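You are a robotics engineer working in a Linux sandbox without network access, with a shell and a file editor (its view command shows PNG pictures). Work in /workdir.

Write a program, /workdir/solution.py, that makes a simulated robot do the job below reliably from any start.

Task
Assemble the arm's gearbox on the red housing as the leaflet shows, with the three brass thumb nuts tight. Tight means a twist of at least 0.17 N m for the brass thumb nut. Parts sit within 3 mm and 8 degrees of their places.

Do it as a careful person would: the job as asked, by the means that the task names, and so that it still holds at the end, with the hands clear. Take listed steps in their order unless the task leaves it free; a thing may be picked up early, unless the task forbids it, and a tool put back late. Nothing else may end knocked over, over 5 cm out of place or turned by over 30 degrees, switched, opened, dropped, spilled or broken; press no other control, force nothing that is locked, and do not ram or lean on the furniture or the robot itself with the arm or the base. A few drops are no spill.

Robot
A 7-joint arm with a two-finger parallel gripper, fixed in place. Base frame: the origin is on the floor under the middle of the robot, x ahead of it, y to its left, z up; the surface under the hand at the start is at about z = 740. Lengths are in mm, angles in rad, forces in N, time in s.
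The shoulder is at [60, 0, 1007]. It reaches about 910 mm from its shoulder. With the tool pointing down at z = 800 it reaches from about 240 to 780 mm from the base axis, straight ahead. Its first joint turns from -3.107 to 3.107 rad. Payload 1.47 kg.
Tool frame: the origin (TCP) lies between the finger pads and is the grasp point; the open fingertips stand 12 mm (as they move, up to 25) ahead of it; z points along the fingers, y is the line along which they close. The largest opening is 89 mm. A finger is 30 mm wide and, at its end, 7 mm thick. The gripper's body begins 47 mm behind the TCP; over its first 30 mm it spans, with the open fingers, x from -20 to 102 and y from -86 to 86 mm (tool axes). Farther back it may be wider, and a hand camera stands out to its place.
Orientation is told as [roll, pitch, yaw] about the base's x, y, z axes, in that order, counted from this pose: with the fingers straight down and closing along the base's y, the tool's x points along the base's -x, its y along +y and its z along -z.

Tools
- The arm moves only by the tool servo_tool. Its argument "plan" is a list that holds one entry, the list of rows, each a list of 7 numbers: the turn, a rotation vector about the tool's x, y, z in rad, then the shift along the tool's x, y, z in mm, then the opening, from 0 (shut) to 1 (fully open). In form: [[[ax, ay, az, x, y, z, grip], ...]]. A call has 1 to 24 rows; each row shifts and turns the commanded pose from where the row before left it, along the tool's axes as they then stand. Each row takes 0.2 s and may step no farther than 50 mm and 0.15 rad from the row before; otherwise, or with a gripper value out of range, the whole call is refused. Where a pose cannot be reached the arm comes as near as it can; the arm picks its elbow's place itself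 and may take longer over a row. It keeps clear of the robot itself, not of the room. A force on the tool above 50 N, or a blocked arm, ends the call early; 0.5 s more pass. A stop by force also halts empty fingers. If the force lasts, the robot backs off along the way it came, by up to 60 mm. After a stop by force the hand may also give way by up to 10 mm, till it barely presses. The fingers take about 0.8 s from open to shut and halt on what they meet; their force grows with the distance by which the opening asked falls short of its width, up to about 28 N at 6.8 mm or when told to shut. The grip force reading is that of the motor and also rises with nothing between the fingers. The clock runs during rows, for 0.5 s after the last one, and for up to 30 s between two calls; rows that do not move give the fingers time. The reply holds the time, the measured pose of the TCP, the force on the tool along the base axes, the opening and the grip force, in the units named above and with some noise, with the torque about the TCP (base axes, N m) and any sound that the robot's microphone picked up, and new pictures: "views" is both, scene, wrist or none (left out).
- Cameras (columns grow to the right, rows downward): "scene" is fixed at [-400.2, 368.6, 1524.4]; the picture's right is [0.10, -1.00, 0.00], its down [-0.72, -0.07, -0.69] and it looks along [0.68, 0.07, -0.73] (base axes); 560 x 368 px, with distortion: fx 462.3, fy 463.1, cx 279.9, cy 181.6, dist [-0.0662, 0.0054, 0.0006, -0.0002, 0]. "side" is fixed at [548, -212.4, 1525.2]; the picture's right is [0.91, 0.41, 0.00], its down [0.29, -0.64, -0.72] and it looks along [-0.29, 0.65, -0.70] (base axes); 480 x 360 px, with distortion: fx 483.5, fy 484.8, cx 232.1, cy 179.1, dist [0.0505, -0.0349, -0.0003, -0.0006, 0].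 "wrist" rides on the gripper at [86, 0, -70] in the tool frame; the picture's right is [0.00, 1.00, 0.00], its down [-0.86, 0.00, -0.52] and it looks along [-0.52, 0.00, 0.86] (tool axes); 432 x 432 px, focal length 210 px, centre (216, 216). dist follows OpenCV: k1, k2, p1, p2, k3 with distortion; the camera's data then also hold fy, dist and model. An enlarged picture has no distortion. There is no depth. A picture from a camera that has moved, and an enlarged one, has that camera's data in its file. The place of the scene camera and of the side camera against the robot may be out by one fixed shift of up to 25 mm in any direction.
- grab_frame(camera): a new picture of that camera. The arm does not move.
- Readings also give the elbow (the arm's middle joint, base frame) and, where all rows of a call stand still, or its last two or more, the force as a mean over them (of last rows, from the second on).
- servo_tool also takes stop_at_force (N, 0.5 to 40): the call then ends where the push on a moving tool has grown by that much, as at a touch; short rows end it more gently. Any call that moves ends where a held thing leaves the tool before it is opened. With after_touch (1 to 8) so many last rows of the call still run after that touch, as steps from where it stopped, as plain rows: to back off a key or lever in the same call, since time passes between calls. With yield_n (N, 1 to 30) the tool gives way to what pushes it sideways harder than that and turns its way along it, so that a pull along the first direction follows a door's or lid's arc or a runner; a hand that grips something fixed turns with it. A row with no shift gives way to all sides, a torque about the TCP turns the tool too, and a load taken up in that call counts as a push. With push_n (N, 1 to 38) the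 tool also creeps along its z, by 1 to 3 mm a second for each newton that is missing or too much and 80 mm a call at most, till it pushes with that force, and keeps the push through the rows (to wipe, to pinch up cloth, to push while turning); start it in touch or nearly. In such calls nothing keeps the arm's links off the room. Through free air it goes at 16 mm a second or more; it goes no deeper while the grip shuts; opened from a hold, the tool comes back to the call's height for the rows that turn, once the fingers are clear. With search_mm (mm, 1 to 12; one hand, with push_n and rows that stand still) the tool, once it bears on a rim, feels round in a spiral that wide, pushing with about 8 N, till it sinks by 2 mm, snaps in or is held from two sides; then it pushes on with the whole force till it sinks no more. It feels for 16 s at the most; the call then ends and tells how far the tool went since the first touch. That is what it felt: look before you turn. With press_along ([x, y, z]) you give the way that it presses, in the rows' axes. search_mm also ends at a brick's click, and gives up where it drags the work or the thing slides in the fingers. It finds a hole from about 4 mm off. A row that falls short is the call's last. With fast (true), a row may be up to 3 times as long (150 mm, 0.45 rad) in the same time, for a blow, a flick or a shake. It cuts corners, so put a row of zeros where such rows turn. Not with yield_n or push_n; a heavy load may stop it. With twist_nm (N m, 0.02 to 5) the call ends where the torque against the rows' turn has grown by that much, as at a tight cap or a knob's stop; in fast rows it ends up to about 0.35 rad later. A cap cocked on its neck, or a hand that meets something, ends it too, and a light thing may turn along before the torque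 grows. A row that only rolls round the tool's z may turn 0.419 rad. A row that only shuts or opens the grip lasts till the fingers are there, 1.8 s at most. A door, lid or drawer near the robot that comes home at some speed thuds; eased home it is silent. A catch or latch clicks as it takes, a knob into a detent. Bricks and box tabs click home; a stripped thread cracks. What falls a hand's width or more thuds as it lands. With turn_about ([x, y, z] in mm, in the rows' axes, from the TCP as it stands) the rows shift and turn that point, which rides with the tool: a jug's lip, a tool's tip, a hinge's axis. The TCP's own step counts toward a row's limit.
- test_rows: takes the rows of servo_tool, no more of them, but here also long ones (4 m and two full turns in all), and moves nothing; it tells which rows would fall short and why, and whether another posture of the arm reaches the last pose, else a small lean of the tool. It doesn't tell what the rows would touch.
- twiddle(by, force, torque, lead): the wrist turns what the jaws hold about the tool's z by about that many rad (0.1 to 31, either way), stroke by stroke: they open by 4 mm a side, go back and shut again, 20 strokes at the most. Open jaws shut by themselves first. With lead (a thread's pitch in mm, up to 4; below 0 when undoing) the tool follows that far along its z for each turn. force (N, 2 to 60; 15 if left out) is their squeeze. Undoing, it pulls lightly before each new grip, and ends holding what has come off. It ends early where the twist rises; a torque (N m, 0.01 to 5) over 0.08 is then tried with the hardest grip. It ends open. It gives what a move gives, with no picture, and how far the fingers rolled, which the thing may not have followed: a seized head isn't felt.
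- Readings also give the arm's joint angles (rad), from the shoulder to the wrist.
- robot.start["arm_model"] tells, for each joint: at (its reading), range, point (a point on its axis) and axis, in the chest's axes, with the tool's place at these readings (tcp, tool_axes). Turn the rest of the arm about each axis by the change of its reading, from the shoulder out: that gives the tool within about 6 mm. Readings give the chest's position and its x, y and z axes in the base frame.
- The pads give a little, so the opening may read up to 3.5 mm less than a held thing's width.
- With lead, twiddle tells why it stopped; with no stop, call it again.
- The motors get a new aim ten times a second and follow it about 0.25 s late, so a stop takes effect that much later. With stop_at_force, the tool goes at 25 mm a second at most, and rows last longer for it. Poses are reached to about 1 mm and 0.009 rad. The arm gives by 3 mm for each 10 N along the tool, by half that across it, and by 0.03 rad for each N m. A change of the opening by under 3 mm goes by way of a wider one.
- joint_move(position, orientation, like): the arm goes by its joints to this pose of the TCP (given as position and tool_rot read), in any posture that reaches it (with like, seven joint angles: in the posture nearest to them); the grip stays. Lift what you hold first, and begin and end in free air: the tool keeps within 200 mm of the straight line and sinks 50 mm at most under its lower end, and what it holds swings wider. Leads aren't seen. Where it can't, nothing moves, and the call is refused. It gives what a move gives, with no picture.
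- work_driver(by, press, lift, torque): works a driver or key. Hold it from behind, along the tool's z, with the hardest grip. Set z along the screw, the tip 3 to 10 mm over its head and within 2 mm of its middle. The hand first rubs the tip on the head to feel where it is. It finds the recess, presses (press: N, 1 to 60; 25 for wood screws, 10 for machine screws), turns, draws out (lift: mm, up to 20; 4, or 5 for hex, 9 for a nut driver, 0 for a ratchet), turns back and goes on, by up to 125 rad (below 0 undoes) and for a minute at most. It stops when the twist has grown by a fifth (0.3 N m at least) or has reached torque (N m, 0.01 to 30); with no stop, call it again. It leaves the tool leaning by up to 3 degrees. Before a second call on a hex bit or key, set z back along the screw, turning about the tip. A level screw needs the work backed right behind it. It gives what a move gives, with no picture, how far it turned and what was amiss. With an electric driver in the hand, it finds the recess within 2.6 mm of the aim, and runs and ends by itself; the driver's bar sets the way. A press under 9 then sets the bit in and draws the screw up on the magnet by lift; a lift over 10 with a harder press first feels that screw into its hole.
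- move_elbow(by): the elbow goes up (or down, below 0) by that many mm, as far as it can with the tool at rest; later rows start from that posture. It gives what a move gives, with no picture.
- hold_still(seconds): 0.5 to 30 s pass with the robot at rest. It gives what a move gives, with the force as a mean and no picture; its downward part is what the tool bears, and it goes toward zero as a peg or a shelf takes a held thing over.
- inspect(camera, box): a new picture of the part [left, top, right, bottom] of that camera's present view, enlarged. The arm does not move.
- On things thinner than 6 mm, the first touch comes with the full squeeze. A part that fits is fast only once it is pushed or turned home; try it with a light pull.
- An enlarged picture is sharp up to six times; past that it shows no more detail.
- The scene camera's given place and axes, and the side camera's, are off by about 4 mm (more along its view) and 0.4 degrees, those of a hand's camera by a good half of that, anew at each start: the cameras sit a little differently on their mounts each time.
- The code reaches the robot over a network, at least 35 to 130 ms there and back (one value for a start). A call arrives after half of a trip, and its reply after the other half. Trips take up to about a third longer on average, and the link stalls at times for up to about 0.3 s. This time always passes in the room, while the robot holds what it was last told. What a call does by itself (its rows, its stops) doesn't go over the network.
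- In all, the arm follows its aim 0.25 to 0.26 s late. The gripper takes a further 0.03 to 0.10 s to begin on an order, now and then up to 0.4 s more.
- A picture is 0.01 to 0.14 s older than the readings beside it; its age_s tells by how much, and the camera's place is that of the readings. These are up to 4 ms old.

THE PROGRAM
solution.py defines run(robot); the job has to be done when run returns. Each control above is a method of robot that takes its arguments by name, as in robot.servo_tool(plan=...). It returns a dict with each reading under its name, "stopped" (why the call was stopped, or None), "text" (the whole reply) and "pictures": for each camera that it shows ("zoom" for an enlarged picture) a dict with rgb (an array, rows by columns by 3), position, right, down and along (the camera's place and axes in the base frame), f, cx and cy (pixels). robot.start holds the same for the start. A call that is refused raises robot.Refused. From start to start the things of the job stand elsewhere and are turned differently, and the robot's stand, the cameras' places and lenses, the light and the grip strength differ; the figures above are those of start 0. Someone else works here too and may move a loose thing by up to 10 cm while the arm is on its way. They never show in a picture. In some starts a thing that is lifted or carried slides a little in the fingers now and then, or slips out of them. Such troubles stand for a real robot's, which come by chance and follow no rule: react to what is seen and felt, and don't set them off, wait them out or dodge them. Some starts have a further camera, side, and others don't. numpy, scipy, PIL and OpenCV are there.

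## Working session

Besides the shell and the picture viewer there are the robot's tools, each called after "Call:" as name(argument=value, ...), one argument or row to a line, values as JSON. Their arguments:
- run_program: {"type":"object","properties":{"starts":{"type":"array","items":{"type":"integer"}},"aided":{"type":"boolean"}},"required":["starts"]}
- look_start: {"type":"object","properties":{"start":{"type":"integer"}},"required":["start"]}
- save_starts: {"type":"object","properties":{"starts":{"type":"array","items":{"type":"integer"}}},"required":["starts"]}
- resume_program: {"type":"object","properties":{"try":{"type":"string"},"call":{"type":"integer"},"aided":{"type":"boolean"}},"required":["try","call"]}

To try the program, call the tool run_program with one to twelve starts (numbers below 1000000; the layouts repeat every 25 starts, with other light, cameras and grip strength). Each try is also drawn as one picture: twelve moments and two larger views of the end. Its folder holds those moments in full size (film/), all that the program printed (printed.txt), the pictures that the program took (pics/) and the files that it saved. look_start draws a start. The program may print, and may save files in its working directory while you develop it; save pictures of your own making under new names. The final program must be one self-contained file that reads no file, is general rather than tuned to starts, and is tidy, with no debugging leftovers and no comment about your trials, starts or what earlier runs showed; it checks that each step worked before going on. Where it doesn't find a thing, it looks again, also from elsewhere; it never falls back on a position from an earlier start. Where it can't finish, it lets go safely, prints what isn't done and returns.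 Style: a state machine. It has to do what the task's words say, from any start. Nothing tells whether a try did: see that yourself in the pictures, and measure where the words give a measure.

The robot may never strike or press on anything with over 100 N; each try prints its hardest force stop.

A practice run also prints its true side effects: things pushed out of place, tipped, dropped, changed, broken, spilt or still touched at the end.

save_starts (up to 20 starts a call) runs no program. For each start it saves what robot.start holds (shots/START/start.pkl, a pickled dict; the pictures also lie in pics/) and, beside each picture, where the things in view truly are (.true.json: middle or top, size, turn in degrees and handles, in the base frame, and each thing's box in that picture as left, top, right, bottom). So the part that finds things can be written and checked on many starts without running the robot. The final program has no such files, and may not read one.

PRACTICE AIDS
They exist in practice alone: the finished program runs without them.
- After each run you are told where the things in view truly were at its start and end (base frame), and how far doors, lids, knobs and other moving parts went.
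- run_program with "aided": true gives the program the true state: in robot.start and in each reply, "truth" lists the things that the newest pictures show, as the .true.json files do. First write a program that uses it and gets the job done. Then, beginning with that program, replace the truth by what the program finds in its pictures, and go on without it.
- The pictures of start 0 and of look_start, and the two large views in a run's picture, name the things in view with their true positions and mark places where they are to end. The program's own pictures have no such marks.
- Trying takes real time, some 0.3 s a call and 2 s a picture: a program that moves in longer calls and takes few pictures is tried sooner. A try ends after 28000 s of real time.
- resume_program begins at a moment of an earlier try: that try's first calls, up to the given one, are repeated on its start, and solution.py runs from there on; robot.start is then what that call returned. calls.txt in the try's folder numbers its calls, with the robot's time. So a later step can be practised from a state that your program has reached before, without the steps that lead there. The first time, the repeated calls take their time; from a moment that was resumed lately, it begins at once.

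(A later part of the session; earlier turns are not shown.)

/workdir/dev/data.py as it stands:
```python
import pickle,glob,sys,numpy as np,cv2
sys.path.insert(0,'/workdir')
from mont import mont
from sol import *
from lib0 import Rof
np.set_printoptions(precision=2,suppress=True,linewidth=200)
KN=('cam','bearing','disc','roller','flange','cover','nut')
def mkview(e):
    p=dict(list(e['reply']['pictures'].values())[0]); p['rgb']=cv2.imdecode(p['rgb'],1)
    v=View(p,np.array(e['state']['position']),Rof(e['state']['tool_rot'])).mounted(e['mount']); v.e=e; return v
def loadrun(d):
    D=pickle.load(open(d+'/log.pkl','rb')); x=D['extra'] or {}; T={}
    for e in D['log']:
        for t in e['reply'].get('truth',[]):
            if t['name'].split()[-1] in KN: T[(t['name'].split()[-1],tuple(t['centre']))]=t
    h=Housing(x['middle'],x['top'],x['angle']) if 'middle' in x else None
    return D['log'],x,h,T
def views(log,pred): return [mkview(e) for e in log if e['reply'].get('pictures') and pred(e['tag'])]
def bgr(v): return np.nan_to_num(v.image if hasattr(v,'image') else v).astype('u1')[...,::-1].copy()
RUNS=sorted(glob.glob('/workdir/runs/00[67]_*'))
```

Call:
run_program(
  starts=[105,106,107,108,109,110,111,125],
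)

```text
start 105: the program ran to its end; ended at 1307 s after 400 calls; force stops 0; side effects: none; picture: runs/020_start105/film.png
truly, at the start (base frame, mm): brass cam middle [528.0, 618.0, 746.0], turned -120.0 degrees; ball bearing middle [352.0, 764.0, 746.0], turned 115.0 degrees; lobed disc middle [358.0, 389.0, 749.0], turned -81.0 degrees; roller middle [596.0, 411.0, 750.0], turned 39.0 degrees; roller middle [275.0, 557.0, 750.0], turned -78.0 degrees; roller middle [266.0, 673.0, 750.0], turned -33.0 degrees; roller middle [560.0, 463.0, 750.0], turned -174.0 degrees; roller middle [388.0, 637.0, 750.0], turned 121.0 degrees; roller middle [288.0, 437.0, 750.0], turned -151.0 degrees; roller middle [365.0, 558.0, 750.0], turned -44.0 degrees; output flange middle [561.0, 264.0, 764.0], turned 48.0 degrees; spoked cover middle [675.0, 345.0, 748.0], turned -47.0 degrees; brass thumb nut middle [186.0, 574.0, 747.0], turned 131.0 degrees; brass thumb nut middle [235.0, 753.0, 747.0], turned 93.0 degrees; brass thumb nut middle [434.0, 748.0, 747.0], turned -57.0 degrees; teal mailer left inner wall middle [654.0, 179.0, 741.0], turned to -0.0 degrees (shut 90.0, open 0.0)
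truly, at the end (base frame, mm): brass cam middle [446.0, 512.0, 804.0], turned -46.0 degrees; ball bearing middle [446.0, 513.0, 804.0], turned -175.0 degrees; lobed disc middle [445.0, 513.0, 807.0], turned -166.0 degrees; roller middle [405.0, 490.0, 808.0], turned 57.0 degrees; roller middle [429.0, 558.0, 808.0], turned -83.0 degrees; roller middle [439.0, 469.0, 808.0], turned -112.0 degrees; roller middle [476.0, 482.0, 808.0], turned 103.0 degrees; roller middle [469.0, 554.0, 808.0], turned 71.0 degrees; roller middle [401.0, 530.0, 808.0], turned 144.0 degrees; roller middle [490.0, 520.0, 808.0], turned -158.0 degrees; output flange middle [444.0, 515.0, 824.0], turned 74.0 degrees; spoked cover middle [450.0, 521.0, 829.0], turned -45.0 degrees; brass thumb nut middle [385.0, 531.0, 833.0], turned 78.0 degrees; brass thumb nut middle [460.0, 456.0, 833.0], turned 37.0 degrees; brass thumb nut middle [487.0, 558.0, 833.0], turned -160.0 degrees; teal mailer left inner wall middle [654.0, 179.0, 741.0], turned to -0.0 degrees (shut 90.0, open 0.0)
truly, parts that move: teal mailer left inner wall turns from 90 (shut) to 0 (open) degrees: -0 at the start, -0 to -0 on the way, -0 at the end
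|locate roller: moved wa roller:t0.0,z10,d128

start 106: the program ran to its end; ended at 1139 s after 337 calls; force stops 0; side effects: none; picture: runs/020_start106/film.png
truly, at the start (base frame, mm): brass cam middle [520.0, 522.0, 746.0], turned -114.0 degrees; ball bearing middle [472.0, 350.0, 746.0], turned 104.0 degrees; lobed disc middle [499.0, 66.0, 749.0], turned -26.0 degrees; roller middle [366.0, 281.0, 750.0], turned 119.0 degrees; roller middle [324.0, 323.0, 750.0], turned 114.0 degrees; roller middle [563.0, 258.0, 750.0], turned 105.0 degrees; roller middle [331.0, 364.0, 750.0], turned 180.0 degrees; roller middle [381.0, 195.0, 750.0], turned 34.0 degrees; roller middle [393.0, 238.0, 750.0], turned 16.0 degrees; roller middle [396.0, 504.0, 750.0], turned 95.0 degrees; output flange middle [320.0, -74.0, 764.0], turned -16.0 degrees; spoked cover middle [555.0, -126.0, 748.0], turned 78.0 degrees; brass thumb nut middle [389.0, 451.0, 747.0], turned 38.0 degrees; brass thumb nut middle [306.0, 513.0, 747.0], turned -87.0 degrees; brass thumb nut middle [573.0, 390.0, 747.0], turned -141.0 degrees
truly, at the end (base frame, mm): brass cam middle [477.0, 197.0, 804.0], turned -92.0 degrees; ball bearing middle [477.0, 197.0, 804.0], turned 89.0 degrees; lobed disc middle [477.0, 198.0, 807.0], turned 33.0 degrees; roller middle [498.0, 242.0, 808.0], turned 129.0 degrees; roller middle [458.0, 241.0, 808.0], turned 18.0 degrees; roller middle [433.0, 210.0, 808.0], turned 122.0 degrees; roller middle [478.0, 154.0, 808.0], turned 91.0 degrees; roller middle [522.0, 211.0, 808.0], turned 8.0 degrees; roller middle [442.0, 171.0, 808.0], turned 115.0 degrees; output flange middle [477.0, 200.0, 824.0], turned 33.0 degrees;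 spoked cover middle [474.0, 193.0, 829.0], turned 150.0 degrees; brass thumb nut middle [447.0, 253.0, 833.0], turned -23.0 degrees; brass thumb nut middle [447.0, 147.0, 833.0], turned -169.0 degrees; brass thumb nut middle [539.0, 200.0, 833.0], turned 170.0 degrees
truly, parts that move: teal mailer left inner wall turns from 90 (shut) to 0 (open) degrees: -0 at the start, -0 to -0 on the way, -0 at the end; teal mailer left lid wing turns from 90 (shut) to 0 (open) degrees: 0 at the start, 0 to 0 on the way, 0 at the end
|locate roller: moved wa roller:t0.0,z10,d137 |locate roller: moved wa

start 107: the program ran to its end; ended at 1218 s after 351 calls; force stops 0; side effects: none; picture: runs/020_start107/film.png
truly, at the start (base frame, mm): brass cam middle [340.0, 333.0, 746.0], turned 154.0 degrees; ball bearing middle [396.0, 574.0, 746.0], turned -17.0 degrees; lobed disc middle [262.0, 543.0, 749.0], turned -172.0 degrees; roller middle [285.0, 303.0, 750.0], turned -106.0 degrees; roller middle [462.0, 383.0, 750.0], turned -164.0 degrees; roller middle [304.0, 233.0, 750.0], turned -72.0 degrees; roller middle [194.0, 725.0, 750.0], turned -46.0 degrees; roller middle [280.0, 413.0, 750.0], turned 37.0 degrees; roller middle [136.0, 496.0, 750.0], turned 60.0 degrees; roller middle [98.0, 577.0, 750.0], turned 159.0 degrees; output flange middle [422.0, 235.0, 764.0], turned 153.0 degrees; spoked cover middle [585.0, 337.0, 748.0], turned 127.0 degrees; brass thumb nut middle [408.0, 394.0, 747.0], turned -29.0 degrees; brass thumb nut middle [255.0, 740.0, 747.0], turned 178.0 degrees; brass thumb nut middle [166.0, 570.0, 747.0], turned 68.0 degrees; folded club t-shirt middle [-123.0, 743.0, 771.0], turned -44.0 degrees
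truly, at the end (base frame, mm): brass cam middle [340.0, 478.0, 804.0], turned -46.0 degrees; ball bearing middle [340.0, 478.0, 804.0], turned -18.0 degrees; lobed disc middle [341.0, 478.0, 807.0], turned 135.0 degrees; roller middle [323.0, 523.0, 808.0], turned -86.0 degrees; roller middle [370.0, 447.0, 808.0], turned 90.0 degrees; roller middle [299.0, 455.0, 808.0], turned -53.0 degrees; roller middle [333.0, 434.0, 808.0], turned -131.0 degrees; roller middle [384.0, 485.0, 808.0], turned -17.0 degrees; roller middle [363.0, 519.0, 808.0], turned 3.0 degrees; roller middle [295.0, 495.0, 808.0], turned 72.0 degrees; output flange middle [338.0, 479.0, 824.0], turned -164.0 degrees; spoked cover middle [341.0, 472.0, 829.0], turned -165.0 degrees; brass thumb nut middle [381.0, 523.0, 833.0], turned 3.0 degrees; brass thumb nut middle [354.0, 420.0, 833.0], turned 134.0 degrees; brass thumb nut middle [279.0, 495.0, 833.0], turned 22.0 degrees; folded club t-shirt middle [-123.0, 743.0, 771.0], turned -44.0 degrees
truly, parts that move: teal mailer left inner wall turns from 90 (shut) to 0 (open) degrees: -0 at the start, -0 to -0 on the way, -0 at the end; teal mailer left lid wing turns from 90 (shut) to 0 (open) degrees: 0 at the start, 0 to 0 on the way, 0 at the end

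start 108: the program ran to its end; ended at 1300 s after 381 calls; force stops 0; side effects: none; picture: runs/020_start108/film.png
truly, at the start (base frame, mm): brass cam middle [587.0, 100.0, 746.0], turned -62.0 degrees; ball bearing middle [464.0, 320.0, 746.0], turned 5.0 degrees; lobed disc middle [320.0, 32.0, 749.0], turned -54.0 degrees; roller middle [374.0, 232.0, 750.0], turned 90.0 degrees; roller middle [400.0, 156.0, 750.0], turned 54.0 degrees; roller middle [438.0, 383.0, 750.0], turned -68.0 degrees; roller middle [607.0, 61.0, 750.0], turned -101.0 degrees; roller middle [589.0, 154.0, 750.0], turned -6.0 degrees; roller middle [558.0, 293.0, 750.0], turned -110.0 degrees; roller middle [321.0, 199.0, 750.0], turned 154.0 degrees; output flange middle [311.0, -208.0, 764.0], turned 146.0 degrees; spoked cover middle [486.0, -174.0, 748.0], turned 170.0 degrees; brass thumb nut middle [353.0, 132.0, 747.0], turned -154.0 degrees; brass thumb nut middle [556.0, 438.0, 747.0], turned -176.0 degrees; brass thumb nut middle [473.0, 246.0, 747.0], turned -101.0 degrees; leaflet middle [800.0, 60.0, 873.0], turned -89.0 degrees
truly, at the end (base frame, mm): brass cam middle [478.0, 97.0, 804.0], turned -90.0 degrees; ball bearing middle [479.0, 97.0, 804.0], turned -20.0 degrees; lobed disc middle [479.0, 97.0, 807.0], turned -31.0 degrees; roller middle [498.0, 141.0, 808.0], turned 81.0 degrees; roller middle [478.0, 54.0, 808.0], turned 145.0 degrees; roller middle [442.0, 71.0, 808.0], turned -14.0 degrees; roller middle [514.0, 71.0, 808.0], turned -121.0 degrees; roller middle [523.0, 111.0, 808.0], turned -51.0 degrees; roller middle [433.0, 110.0, 808.0], turned -123.0 degrees; roller middle [458.0, 141.0, 808.0], turned 70.0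 degrees; output flange middle [478.0, 100.0, 824.0], turned 149.0 degrees; spoked cover middle [474.0, 93.0, 829.0], turned 151.0 degrees; brass thumb nut middle [447.0, 153.0, 833.0], turned -103.0 degrees; brass thumb nut middle [447.0, 47.0, 833.0], turned 139.0 degrees; brass thumb nut middle [539.0, 100.0, 833.0], turned -153.0 degrees; leaflet middle [800.0, 60.0, 873.0], turned -89.0 degrees
truly, parts that move: teal mailer left inner wall turns from 90 (shut) to 0 (open) degrees: -0 at the start, -0 to -0 on the way, -0 at the end
|check_hold cover: it has slid in the fin cover:t0.0,z8,d181 |grip cover: it slipped out of the  cover:t0.0,z8,d181 |grip nut: it slipped out of the fi |begin_search nut: stopped in row 1: the he nut:t0.0,z7,d346

start 109: the program ran to its end; ended at 1270 s after 365 calls; force stops 0; side effects: none; picture: runs/020_start109/film.png
truly, at the start (base frame, mm): brass cam middle [297.0, 501.0, 746.0], turned -157.0 degrees; ball bearing middle [231.0, 690.0, 746.0], turned 157.0 degrees; lobed disc middle [468.0, 292.0, 749.0], turned 146.0 degrees; roller middle [142.0, 479.0, 750.0], turned -123.0 degrees; roller middle [233.0, 535.0, 750.0], turned -150.0 degrees; roller middle [485.0, 603.0, 750.0], turned -158.0 degrees; roller middle [398.0, 341.0, 750.0], turned -46.0 degrees; roller middle [324.0, 423.0, 750.0], turned -179.0 degrees; roller middle [88.0, 561.0, 750.0], turned -170.0 degrees; roller middle [344.0, 325.0, 750.0], turned -12.0 degrees; output flange middle [508.0, 167.0, 764.0], turned 41.0 degrees; spoked cover middle [547.0, 427.0, 748.0], turned -110.0 degrees; brass thumb nut middle [395.0, 652.0, 747.0], turned -72.0 degrees; brass thumb nut middle [313.0, 788.0, 747.0], turned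 -98.0 degrees; brass thumb nut middle [415.0, 596.0, 747.0], turned 80.0 degrees; teal mailer left inner wall middle [619.0, 143.0, 741.0], turned to -0.0 degrees (shut 90.0, open 0.0)
truly, at the end (base frame, mm): brass cam middle [411.0, 477.0, 804.0], turned -51.0 degrees; ball bearing middle [411.0, 478.0, 804.0], turned 135.0 degrees; lobed disc middle [410.0, 478.0, 807.0], turned 135.0 degrees; roller middle [370.0, 455.0, 808.0], turned -147.0 degrees; roller middle [393.0, 523.0, 808.0], turned -143.0 degrees; roller middle [433.0, 518.0, 808.0], turned 161.0 degrees; roller middle [441.0, 447.0, 808.0], turned 27.0 degrees; roller middle [454.0, 484.0, 808.0], turned 160.0 degrees; roller middle [403.0, 433.0, 808.0], turned -131.0 degrees; roller middle [365.0, 494.0, 808.0], turned -46.0 degrees; output flange middle [409.0, 480.0, 824.0], turned 75.0 degrees; spoked cover middle [414.0, 485.0, 829.0], turned -45.0 degrees; brass thumb nut middle [350.0, 495.0, 833.0], turned -117.0 degrees; brass thumb nut middle [424.0, 420.0, 833.0], turned 130.0 degrees; brass thumb nut middle [452.0, 523.0, 833.0], turned 46.0 degrees; teal mailer left inner wall middle [619.0, 143.0, 741.0], turned to -0.0 degrees (shut 90.0, open 0.0)
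truly, parts that move: teal mailer left inner wall turns from 90 (shut) to 0 (open) degrees: -0 at the start, -0 to -0 on the way, -0 at the end
|locate disc: moved was disc:t0.0,z9,d186

start 110: the program ran to its end; ended at 1110 s after 335 calls; force stops 0; side effects: none; picture: runs/020_start110/film.png
truly, at the start (base frame, mm): brass cam middle [265.0, 201.0, 746.0], turned -57.0 degrees; ball bearing middle [584.0, 136.0, 746.0], turned 57.0 degrees; lobed disc middle [405.0, 240.0, 749.0], turned -168.0 degrees; roller middle [525.0, 306.0, 750.0], turned 59.0 degrees; roller middle [319.0, 287.0, 750.0], turned 122.0 degrees; roller middle [577.0, 376.0, 750.0], turned -7.0 degrees; roller middle [448.0, 484.0, 750.0], turned 106.0 degrees; roller middle [595.0, 329.0, 750.0], turned -145.0 degrees; roller middle [463.0, 322.0, 750.0], turned -77.0 degrees; roller middle [348.0, 108.0, 750.0], turned -35.0 degrees; output flange middle [420.0, -30.0, 764.0], turned 3.0 degrees; spoked cover middle [543.0, -176.0, 748.0], turned 35.0 degrees; brass thumb nut middle [365.0, 422.0, 747.0], turned -138.0 degrees; brass thumb nut middle [291.0, 371.0, 747.0], turned -77.0 degrees; brass thumb nut middle [340.0, 348.0, 747.0], turned 35.0 degrees; leaflet middle [774.0, 163.0, 873.0], turned -98.0 degrees
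truly, at the end (base frame, mm): brass cam middle [478.0, 147.0, 804.0], turned -89.0 degrees; ball bearing middle [478.0, 147.0, 804.0], turned 68.0 degrees; lobed disc middle [478.0, 147.0, 807.0], turned -90.0 degrees; roller middle [514.0, 122.0, 808.0], turned 12.0 degrees; roller middle [458.0, 192.0, 808.0], turned 28.0 degrees; roller middle [433.0, 161.0, 808.0], turned -34.0 degrees; roller middle [442.0, 121.0, 808.0], turned 124.0 degrees; roller middle [498.0, 191.0, 808.0], turned -143.0 degrees; roller middle [523.0, 161.0, 808.0], turned -148.0 degrees; roller middle [478.0, 104.0, 808.0], turned 16.0 degrees; output flange middle [478.0, 151.0, 824.0], turned 30.0 degrees; spoked cover middle [474.0, 157.0, 829.0], turned 30.0 degrees; brass thumb nut middle [447.0, 97.0, 833.0], turned 146.0 degrees; brass thumb nut middle [447.0, 203.0, 833.0], turned -143.0 degrees; brass thumb nut middle [539.0, 150.0, 833.0], turned -4.0 degrees; leaflet middle [774.0, 163.0, 873.0], turned -98.0 degrees
truly, parts that move: teal mailer left inner wall turns from 90 (shut) to 0 (open) degrees: -0 at the start, -0 to -0 on the way, -0 at the end; teal mailer left lid wing turns from 90 (shut) to 0 (open) degrees: 0 at the start, 0 to 0 on the way, 0 at the end
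|grip cam: the fingers did not clos cam:t0.0,z6,d169 |locate roller: moved wa

start 111: the program ran to its end; ended at 1219 s after 347 calls; force stops 0; side effects: none; picture: runs/020_start111/film.png
truly, at the start (base frame, mm): brass cam middle [496.0, 190.0, 746.0], turned 97.0 degrees; ball bearing middle [542.0, 107.0, 746.0], turned -87.0 degrees; lobed disc middle [309.0, -79.0, 749.0], turned -77.0 degrees; roller middle [464.0, 135.0, 750.0], turned 100.0 degrees; roller middle [321.0, 147.0, 750.0], turned 30.0 degrees; roller middle [539.0, 151.0, 750.0], turned -69.0 degrees; roller middle [368.0, 128.0, 750.0], turned -44.0 degrees; roller middle [307.0, 235.0, 750.0], turned -146.0 degrees; roller middle [230.0, 255.0, 750.0], turned 13.0 degrees; roller middle [488.0, 272.0, 750.0], turned 78.0 degrees; output flange middle [289.0, -269.0, 764.0], turned -30.0 degrees; spoked cover middle [473.0, -126.0, 748.0], turned -110.0 degrees; brass thumb nut middle [450.0, 181.0, 747.0], turned -41.0 degrees; brass thumb nut middle [351.0, 18.0, 747.0], turned -46.0 degrees; brass thumb nut middle [574.0, 248.0, 747.0], turned -54.0 degrees; leaflet middle [749.0, 84.0, 873.0], turned -88.0 degrees
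truly, at the end (base frame, mm): brass cam middle [428.0, 47.0, 804.0], turned -88.0 degrees; ball bearing middle [428.0, 47.0, 804.0], turned -144.0 degrees; lobed disc middle [428.0, 48.0, 807.0], turned -89.0 degrees; roller middle [428.0, 4.0, 808.0], turned 102.0 degrees; roller middle [448.0, 92.0, 808.0], turned 44.0 degrees; roller middle [473.0, 61.0, 808.0], turned -118.0 degrees; roller middle [464.0, 21.0, 808.0], turned 173.0 degrees; roller middle [408.0, 92.0, 808.0], turned 121.0 degrees; roller middle [392.0, 22.0, 808.0], turned 26.0 degrees; roller middle [383.0, 61.0, 808.0], turned 56.0 degrees; output flange middle [428.0, 50.0, 824.0], turned 31.0 degrees; spoked cover middle [436.0, 50.0, 829.0], turned -90.0 degrees; brass thumb nut middle [489.0, 50.0, 833.0], turned -92.0 degrees; brass thumb nut middle [397.0, 103.0, 833.0], turned 7.0 degrees; brass thumb nut middle [398.0, -3.0, 833.0], turned -131.0 degrees; leaflet middle [749.0, 84.0, 873.0], turned -88.0 degrees
truly, parts that move: teal mailer left inner wall turns from 90 (shut) to 0 (open) degrees: -0 at the start, -0 to -0 on the way, -0 at the end
|carry flange: it slipped out of the flange:t0.0,z24,d225

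start 125: the program ran to its end; ended at 1301 s after 379 calls; force stops 0; side effects: none; picture: runs/020_start125/film.png
truly, at the start (base frame, mm): brass cam middle [407.0, 456.0, 746.0], turned 179.0 degrees; ball bearing middle [218.0, 809.0, 746.0], turned -153.0 degrees; lobed disc middle [201.0, 387.0, 749.0], turned -58.0 degrees; roller middle [285.0, 325.0, 750.0], turned 87.0 degrees; roller middle [110.0, 562.0, 750.0], turned -140.0 degrees; roller middle [2.0, 534.0, 750.0], turned 69.0 degrees; roller middle [107.0, 491.0, 750.0], turned 129.0 degrees; roller middle [96.0, 388.0, 750.0], turned 36.0 degrees; roller middle [196.0, 662.0, 750.0], turned -154.0 degrees; roller middle [26.0, 596.0, 750.0], turned -93.0 degrees; output flange middle [337.0, 199.0, 764.0], turned -99.0 degrees; spoked cover middle [561.0, 309.0, 748.0], turned 66.0 degrees; brass thumb nut middle [287.0, 572.0, 747.0], turned 126.0 degrees; brass thumb nut middle [128.0, 652.0, 747.0], turned -21.0 degrees; brass thumb nut middle [188.0, 595.0, 747.0], turned 5.0 degrees
truly, at the end (base frame, mm): brass cam middle [269.0, 477.0, 804.0], turned -45.0 degrees; ball bearing middle [269.0, 477.0, 804.0], turned -82.0 degrees; lobed disc middle [268.0, 477.0, 807.0], turned 18.0 degrees; roller middle [300.0, 447.0, 808.0], turned 71.0 degrees; roller middle [252.0, 523.0, 808.0], turned -152.0 degrees; roller middle [228.0, 455.0, 808.0], turned 22.0 degrees; roller middle [313.0, 484.0, 808.0], turned 76.0 degrees; roller middle [224.0, 494.0, 808.0], turned 132.0 degrees; roller middle [292.0, 518.0, 808.0], turned 140.0 degrees; roller middle [262.0, 434.0, 808.0], turned -38.0 degrees; output flange middle [267.0, 480.0, 824.0], turned -102.0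 degrees; spoked cover middle [259.0, 482.0, 829.0], turned 75.0 degrees; brass thumb nut middle [310.0, 523.0, 833.0], turned 105.0 degrees; brass thumb nut middle [283.0, 420.0, 833.0], turned -76.0 degrees; brass thumb nut middle [208.0, 495.0, 833.0], turned -24.0 degrees
truly, parts that move: teal mailer left inner wall turns from 90 (shut) to 0 (open) degrees: -0 at the start, -0 to -0 on the way, -0 at the end; teal mailer left lid wing turns from 90 (shut) to 0 (open) degrees: 0 at the start, 0 to 0 on the way, 0 at the end
|carry roller: it slipped out of the roller:t1.6,z9,d146 roller:t0.0,z10,d158
```

```bash
cat /tmp/ev.txt | cut -c1-200 | tail -20
```

```text
    return list(map(*args))
  File "/workdir/dev/ev.py", line 12, in one
    allp=[p for v,pl in zip(V,job.survey_places()) for p in loose_parts(v,pl,170,h)]; S=sift(allp); out=[]
                              ^^^^^^^^^^^^^^^^^
AttributeError: 'Job' object has no attribute 'survey_places'
"""

The above exception was the direct cause of the following exception:

Traceback (most recent call last):
  File "/workdir/dev/ev.py", line 20, in <module>
    R=[(d,r) for d,r in Pool(4).map(one,D) if r]
                        ~~~~~~~~~~~^^^^^^^
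AttributeError: 'Job' object has no attribute 'survey_places'
```

```bash
cd /workdir; cd runs; grep -A1 " twidd " 020_start109/trace.txt | head -16 | sed -E 's/r\[[^]]*\]//; s/j3=.*j7=[-0-9.]+//' | cut -c1-330; for r in 020_*; do echo -n "$r w"; grep -m1 -o "w2[0-9.]*/2[0-9.]*\|w2[0-9.]*/1[5-9][0-9.]*" $r/trace.txt | tr '\n' ' '; grep "^## twiddle" $r/trace.txt | awk '{s=($0~/torque asked/)?"T":"-"; printf "%s%s(%.1f) ",$3,s,$NF}'; echo; done | sed 's/0\.2-([-0-9.]*) //g'
```

```text
282 535.5 twidd  {'by': 31, 'force': 20, 'torque': 0.2, 'lead': 1.0} p[452.0, 522.7, 860.2]  F[-0.5, -0.7, 0.2] T[0.0, 0.01, 0.0] w34.4/0.1  mean force: [-0.02, -0.12, -0.12] | fingers rolled: 18.675 | strokes: 7
## twiddle 0.2 61.842319214599684 None 18.675
283 604.2 twidd  {'by': 31, 'force': 20, 'torque': 0.2, 'lead': 1.0} p[451.2, 522.3, 856.9]  F[0.0, 0.1, 1.0] T[0.0, 0.02, -0.02] w34.4/0.0  mean force: [-0.3, -0.45, 0.16] | fingers rolled: 18.85 | strokes: 7
## twiddle 0.2 58.542319214599615 None 18.85
284 624.4 twidd  {'by': 31, 'force': 20, 'torque': 0.2, 'lead': 1.0} p[451.5, 522.0, 856.4]  F[-0.6, -0.5, 0.7] T[0.02, -0.01, -0.03] w34.4/0.0  mean force: [0.07, -0.14, -0.23] | fingers rolled: 0.192 | strokes: 2 | stopped: the twist at the wrist rose to the torque asked for
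## twiddle 0.2 58.042319214599615 the twist at the wrist rose to the torque asked for 0.192
285 636.1 twidd  {'by': 3, 'force': 20, 'torque': 0.25, 'lead': 1.0} p[451.2, 522.0, 856.5]  F[0.2, 0.7, 0.0] T[0.04, 0.01, -0.01] w34.4/0.0  mean force: [-0.07, -0.06, 0.08] | fingers rolled: 0.035 | strokes: 2 | stopped: the twist at the wrist rose to the torque asked for
## twiddle 0.25 58.14231921459964 the twist at the wrist rose to the torque asked for 0.035
286 674.1 twidd  {'by': 3, 'force': 20, 'torque': 0.3, 'lead': 1.0} p[451.6, 522.7, 856.6]  F[-0.8, 0.5, -0.1] T[0.02, 0.01, -0.02] w34.4/0.1  mean force: [-0.1, 0.04, 0.04] | fingers rolled: 2.496 | strokes: 6 | stopped: the twist at the wrist rose to the torque asked for
## twiddle 0.3 58.24231921459966 the twist at the wrist rose to the torque asked for 2.496
287 697.6 twidd  {'by': 3, 'force': 20, 'torque': 0.3, 'lead': 1.0} p[451.7, 522.4, 856.5]  F[0.1, -0.3, 0.1] T[0.01, 0.0, 0.01] w35.9/0.1  mean force: [0.07, -0.16, 0.02] | fingers rolled: 1.955 | strokes: 3 | stopped: the twist at the wrist rose to the torque asked for
## twiddle 0.3 58.14231921459964 the twist at the wrist rose to the torque asked for 1.955
288 720.7 twidd  {'by': 3, 'force': 20, 'torque': 0.23, 'lead': 1.0} p[451.7, 522.4, 856.3]  F[0.2, 0.4, -0.2] T[0.0, 0.0, 0.01] w34.7/0.1  mean force: [-0.06, 0.23, -0.25] | fingers rolled: 1.623 | strokes: 4 | stopped: the twist at the wrist rose to the torque asked for
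## twiddle 0.23 57.94231921459959 the twist at the wrist rose to the torque asked for 1.623
--
318 827.8 twidd  {'by': 31, 'force': 20, 'torque': 0.2, 'lead': 1.0} p[349.5, 494.8, 858.9]  F[0.8, 0.5, 0.6] T[0.04, -0.03, 0.01] w34.5/0.0  mean force: [-0.19, 0.07, -0.08] | fingers rolled: 18.5 | strokes: 7
020_start105 ww20.3/26.0 0.2T(3.9) 0.25T(0.0) 0.3T(0.0) 0.3T(0.0) 0.23T(0.0) 0.2T(0.8) 0.25T(0.0) 0.3T(0.0) 0.3T(2.8) 0.23T(2.8) 0.2T(0.2) 0.25T(0.0) 0.3T(0.0) 0.3T(2.3) 0.23T(0.8) 
020_start106 ww20.0/27.8 0.2T(3.9) 0.25T(0.0) 0.3T(0.0) 0.3T(2.6) 0.23T(0.8) 0.2T(1.0) 0.25T(0.0) 0.3T(0.0) 0.3T(0.0) 0.23T(0.0) 0.2T(0.8) 0.25T(0.0) 0.3T(0.0) 0.3T(0.0) 0.23T(0.0) 
020_start107 ww20.4/28.1 0.2T(0.8) 0.25T(0.0) 0.3T(0.0) 0.3T(0.0) 0.23T(0.0) 0.2T(0.2) 0.25T(0.0) 0.3T(0.0) 0.3-(3.0) 0.23T(0.2) 0.2T(0.0) 0.25T(0.0) 0.3T(0.0) 0.3T(2.8) 0.23T(2.0) 
020_start108 ww20.3/28.2 0.2T(1.0) 0.25T(0.0) 0.3T(0.0) 0.3-(3.0) 0.23T(0.4) 0.2T(4.7) 0.25T(0.0) 0.3T(0.0) 0.3T(0.0) 0.23T(0.0) 0.2T(0.4) 0.25T(0.0) 0.3T(0.0) 0.3T(0.0) 0.23T(0.8) 
020_start109 ww29.5/21.6 0.2T(0.2) 0.25T(0.0) 0.3T(2.5) 0.3T(2.0) 0.23T(1.6) 0.2T(0.2) 0.25T(0.0) 0.3T(0.0) 0.3-(3.0) 0.23T(0.7) 0.2T(0.0) 0.25T(0.0) 0.3-(3.0) 0.3T(2.3) 0.23-(3.0) 
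020_start110 ww20.1/28.2 0.2T(1.1) 0.25T(0.0) 0.3T(0.0) 0.3T(0.0) 0.23T(0.0) 0.2T(1.1) 0.25T(0.0) 0.3T(0.0) 0.3T(0.0) 0.23T(0.0) 0.2T(0.8) 0.25T(0.0) 0.3T(0.0) 0.3T(0.0) 0.23T(0.0) 
020_start111 ww20.1/27.7 0.2T(1.0) 0.25T(0.0) 0.3T(0.0) 0.3T(0.0) 0.23T(0.0) 0.2T(0.4) 0.25T(0.0) 0.3T(0.0) 0.3T(0.0) 0.23T(0.0) 0.2T(18.2) 0.25T(0.0) 0.3T(0.0) 0.3-(3.0) 0.23T(0.2) 
020_start125 ww20.1/20.2 0.2T(0.0) 0.25T(0.0) 0.3-(3.0) 0.3-(3.0) 0.23T(1.1) 0.2T(1.0) 0.25T(0.0) 0.3-(3.0) 0.3-(3.0) 0.23-(3.0) 0.2T(1.1) 0.25T(0.0) 0.3-(3.0) 0.3-(3.0) 0.23T(0.7) 
```

```bash
cd /workdir/runs; grep -B9 "did not clos" 020_start110/trace.txt | sed -E 's/r\[[^]]*\]//; s/j3=.*j7=[-0-9.]+//' | cut -c1-230; grep -B5 -A3 "has slid" 020_start108/trace.txt | cut -c1-200 | grep "^##";  grep -B8 -A3 "nut: it slipped" 020_start108/trace.txt | sed -E 's/r\[[^]]*\]//; s/j3=.*j7=[-0-9.]+//' | cut -c1-200; cd ../dev; sed -i 's/job.survey_places()/[s for s,_ in job.survey_lookouts()]/' ev.py; cat ev.py
```

```text
## grasp Grasp(pose=Pose(place=array([265.16, 201.44, 767.29]), heading=np.float64(0.7762543735211448), lean=0.0), width=20, opening=36, rest_lean=None, slanting=False)
40 67.3 servo 5  p[264.8, 200.7, 882.0]  F[-0.2, -0.4, 1.0] T[-0.02, 0.05, 0.0] w36.6/0.1  
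41 68.8 servo 5  p[265.7, 200.8, 797.3]  F[-0.1, 0.8, 0.6] T[-0.02, -0.01, -0.01] w36.6/0.1  
42 inspect {'camera': 'wrist', 'box': [179, 201, 251, 273]} grip cam
## hover cam [0.41 0.52 0.  ] 0.43023255813953487
43 71.5 servo 10 {'stop_at_force': 8} p[265.7, 201.0, 767.9]  F[-0.3, 0.3, -0.9] T[-0.01, 0.0, 0.0] w36.6/0.1  
44 72.6 servo 1  p[265.6, 201.1, 767.8]  F[-0.1, 0.5, 0.4] T[0.01, 0.02, 0.01] w0.0/20.9  mean force: [0.04, 0.02, 0.21]
45 73.8 servo 1  p[265.6, 201.1, 767.9]  F[-0.6, 0.8, 0.4] T[-0.01, 0.01, 0.02] w36.0/0.1  mean force: [0.03, -0.26, -0.05]
46 75.3 servo 5  p[265.3, 201.0, 797.7]  F[-0.8, -0.8, 0.3] T[0.0, 0.0, -0.07] w36.0/0.0  
## cam: the fingers did not close on it
## held [ 2.25 -0.05  0.  ] 2.7 0.58 42.3
## cover: it has slid in the fingers
## grasp Grasp(pose=Pose(place=array([555.51, 437.69, 769.32]), heading=np.float64(0.7235150866830209), lean=0.0), width=24, opening=40, rest_lean=None, slanting=False)
336 1029.9 servo 5  p[555.4, 437.6, 882.2]  F[-0.1, -0.3, -0.9] T[0.0, -0.02, 0.0] w39.8/0.1  
337 1031.5 servo 5  p[555.6, 438.9, 798.7]  F[0.4, -0.5, 0.7] T[-0.01, -0.03, 0.0] w39.8/0.1  
338 inspect {'camera': 'wrist', 'box': [181, 198, 258, 275]} grip nut
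## hover nut [0.35 0.25 0.  ] 0.9420289855072463
339 1034.2 servo 10 {'stop_at_force': 8} p[555.0, 437.4, 768.5]  F[-0.3, -0.6, 0.3] T[-0.02, 0.02, 0.0] w39.8/0.0  
340 1035.3 servo 1  p[554.9, 437.4, 768.6]  F[-0.1, 0.2, 0.6] T[-0.03, 0.02, -0.06] w23.5/27.7  mean force: [0.0, -0.14, 0.11]
341 1036.9 servo 5  p[555.0, 437.9, 794.7]  F[-0.1, -0.8, 0.8] T[0.01, 0.01, -0.01] w0.1/23.0  
## nut: it slipped out of the fingers
==== recover nut
342 1038.5 hold_  {'seconds': 1.0} p[555.0, 438.0, 794.5]  F[0.3, -0.1, -1.1] T[0.0, -0.02, 0.02] w0.1/21.9  mean force: [0.0, -0.13, 0.06]
==== begin_search nut
from data import *
import sol,re
from multiprocessing import Pool
TR={}
for d in RUNS:
    TR[int(d.split('start')[1])%25]=[(k,np.array(c)) for (k,c),t in loadrun(d)[3].items()]
def one(d):
    log,x,h,_=loadrun(d); T=TR[int(d.split('start')[1])%25]
    job=Job.__new__(Job); job.housing=h; job.outward=x['outward']
    V=views(log,lambda t:t.split(' ')[0]=='survey')[:8]
    if len(V)<8: return d,None
    allp=[p for v,pl in zip(V,[s for s,_ in job.survey_lookouts()]) for p in loose_parts(v,pl,170,h)]; S=sift(allp); out=[]
    for k,c in T:
        q=[p.quality for p in S if p.kind.name==k and length(p.place[:2]-c[:2])<(14 if k=='cover' else 4)]
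        out.append((k,max(q,default=0),sum(p.kind.name==k and length(p.place[:2]-c[:2])<(14 if k=='cover' else 4) for p in allp)))
    false=[(p.kind.name,round(p.quality,2),p.place[:2].round().tolist()) for p in S if not any(p.kind.name==k and length(p.place[:2]-c[:2])<(14 if k=='cover' else 4) for k,c in T)]
    return d,(out,false)
if __name__=='__main__':
    D=sorted(d for d in glob.glob('/workdir/runs/0*_start*') if int(d.split('/')[-1][:3])>=9 and '013_' not in d and int(d.split('start')[1])%25 in TR)
    R=[(d,r) for d,r in Pool(4).map(one,D) if r]
    print(len(R),'runs')
    for k in KN: print(k,np.sort([q for d,(o,f) in R for n,q,_ in o if n==k])[:8].round(2),'med',np.median([q for d,(o,f) in R for n,q,_ in o if n==k]).round(2))
    for d,(o,f) in R:
        if f: print(d[-11:],f)
```

```bash
cd /workdir/dev; (OMP_NUM_THREADS=1 python3 ev.py > /tmp/ev.txt 2>&1 &); cat d4.py | tail -22; for r in 015_start76 015_start81; do cat ../runs/$r/printed.txt | cut -c1-600 | head -12; done; grep -l -i "crack" ../runs/0*/trace.txt; grep -h -o "sound[^|]*" ../runs/020*/trace.txt | sort | uniq -c
```

```text
    finally:
        h=job.housing; ex.update(middle=h.middle,top=h.top,angle=h.angle,mount=job.mount,outward=job.outward,flat=job.flat,leaflet=tuple(job.leaflet),
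            loose=[(p.kind.name,p.place,p.turn) for p in job.loose],fitted=[(p.kind.name,p.place,p.turn) for p in job.fitted])
        _finish(ex)
def _hook(job,rec,state):
    if len(job.todo)==15: job.todo=job.todo[-4:]
    if state==job.tighten:
        arm=job.arm; arm.holding=0; k=job.step.number; out=[]
        def yaw():
            rec.grab_frame(camera='wrist'); t=min((t for t in rec.truth if 'nut' in t['name']),key=lambda t:length(np.array(t['centre'][:2])-job.part.place[:2]))
            return t['yaw']
        seq=[(0.06,0.06,.1,.13,.17,.21,.25,.3,.35,.5),(.25,.25,.25,.3,.3,.3,.4),(.3,.3,.3,.3,.35,.35,.5)][k]
        for _ in range(5):
            r=arm.call('twiddle',by=31,force=20,torque=seq[0],lead=1)
            if r['stopped']: break
        y0=yaw(); out.append((seq[0],r['stopped'][:60]))
        for tq in seq[1:]:
            r=arm.call('twiddle',by=3,force=20,torque=tq,lead=1); st=r['stopped'] or ''
            out.append((tq,int(wrap(y0-yaw(),360)),round(r['fingers rolled'],2),'ok' if 'asked for' in st else st[:70]))
        _print(k,out); arm.resync(); arm.grip=arm.width/FULL_OPENING; job.twisted=True
        return job.release
def run(robot): _drive(robot,_hook)
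0 [(0.06, 'the twist at the wrist rose to the torque asked for'), (0.06, 2, 0.19, 'ok'), (0.1, 10, 0.04, 'ok'), (0.13, 16, 0.02, 'ok'), (0.17, 22, 0.02, 'ok'), (0.21, 26, 0.04, 'ok'), (0.25, 31, 0.02, 'ok'), (0.3, 34, 0.02, 'ok'), (0.35, 35, 1.52, 'ok'), (0.5, 36, 3.0, '')]
1 [(0.25, 'the twist at the wrist rose to the torque asked for'), (0.25, 4, 0.04, 'ok'), (0.25, 5, 0.02, 'ok'), (0.3, 6, 2.81, 'ok'), (0.3, 8, 3.0, ''), (0.3, 8, 0.77, 'ok'), (0.4, 9, 3.0, '')]
2 [(0.3, 'the twist at the wrist rose to the torque asked for'), (0.3, 0, 0.02, 'ok'), (0.3, 0, 0.02, 'ok'), (0.3, 2, 2.3, 'ok'), (0.35, 3, 1.62, 'ok'), (0.35, 4, 3.0, ''), (0.5, 12, 2.29, 'ok')]
0 [(0.06, 'the twist at the wrist rose to the torque asked for'), (0.06, 4, 0.04, 'ok'), (0.1, 10, 0.04, 'ok'), (0.13, 11, 0.26, 'ok'), (0.17, 18, 0.04, 'ok'), (0.21, 25, 0.02, 'ok'), (0.25, 30, 0.04, 'ok'), (0.3, 35, 0.02, 'ok'), (0.35, 35, 0.02, 'ok'), (0.5, 37, 3.0, '')]
1 [(0.25, 'the twist at the wrist rose to the torque asked for'), (0.25, 3, 0.04, 'ok'), (0.25, 6, 0.04, 'ok'), (0.3, 7, 0.02, 'ok'), (0.3, 7, 0.02, 'ok'), (0.3, 9, 2.79, 'ok'), (0.4, 10, 3.0, '')]
2 [(0.3, 'the twist at the wrist rose to the torque asked for'), (0.3, 0, 0.02, 'ok'), (0.3, 1, 2.81, 'ok'), (0.3, 2, 0.04, 'ok'), (0.35, 4, 3.0, ''), (0.35, 4, 0.77, 'ok'), (0.5, 5, 3.0, '')]
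```

```bash
cd /workdir/dev; cat /tmp/ev.txt | tail -40; wc -l s1_core.py s2_vision.py s2b_parts.py s2c_fallen.py s3_plan.py s4_job.py; cat build.py
```

```text
  258 s1_core.py
  263 s2_vision.py
  250 s2b_parts.py
  151 s2c_fallen.py
  282 s3_plan.py
  600 s4_job.py
 1804 total
import sys
parts=['s1_core.py','s2_vision.py','s2b_parts.py','s2c_fallen.py','s3_plan.py','s4_job.py']
import os
src=''.join(open('/workdir/dev/'+p).read() for p in parts if os.path.exists('/workdir/dev/'+p))
open('/workdir/dev/sol.py','w').write(src)
if len(sys.argv)>1: src+=open('/workdir/dev/devwrap.py').read()+open('/workdir/dev/'+sys.argv[1]).read()
open('/workdir/solution.py','w').write(src)
compile(src,'s','exec')
```

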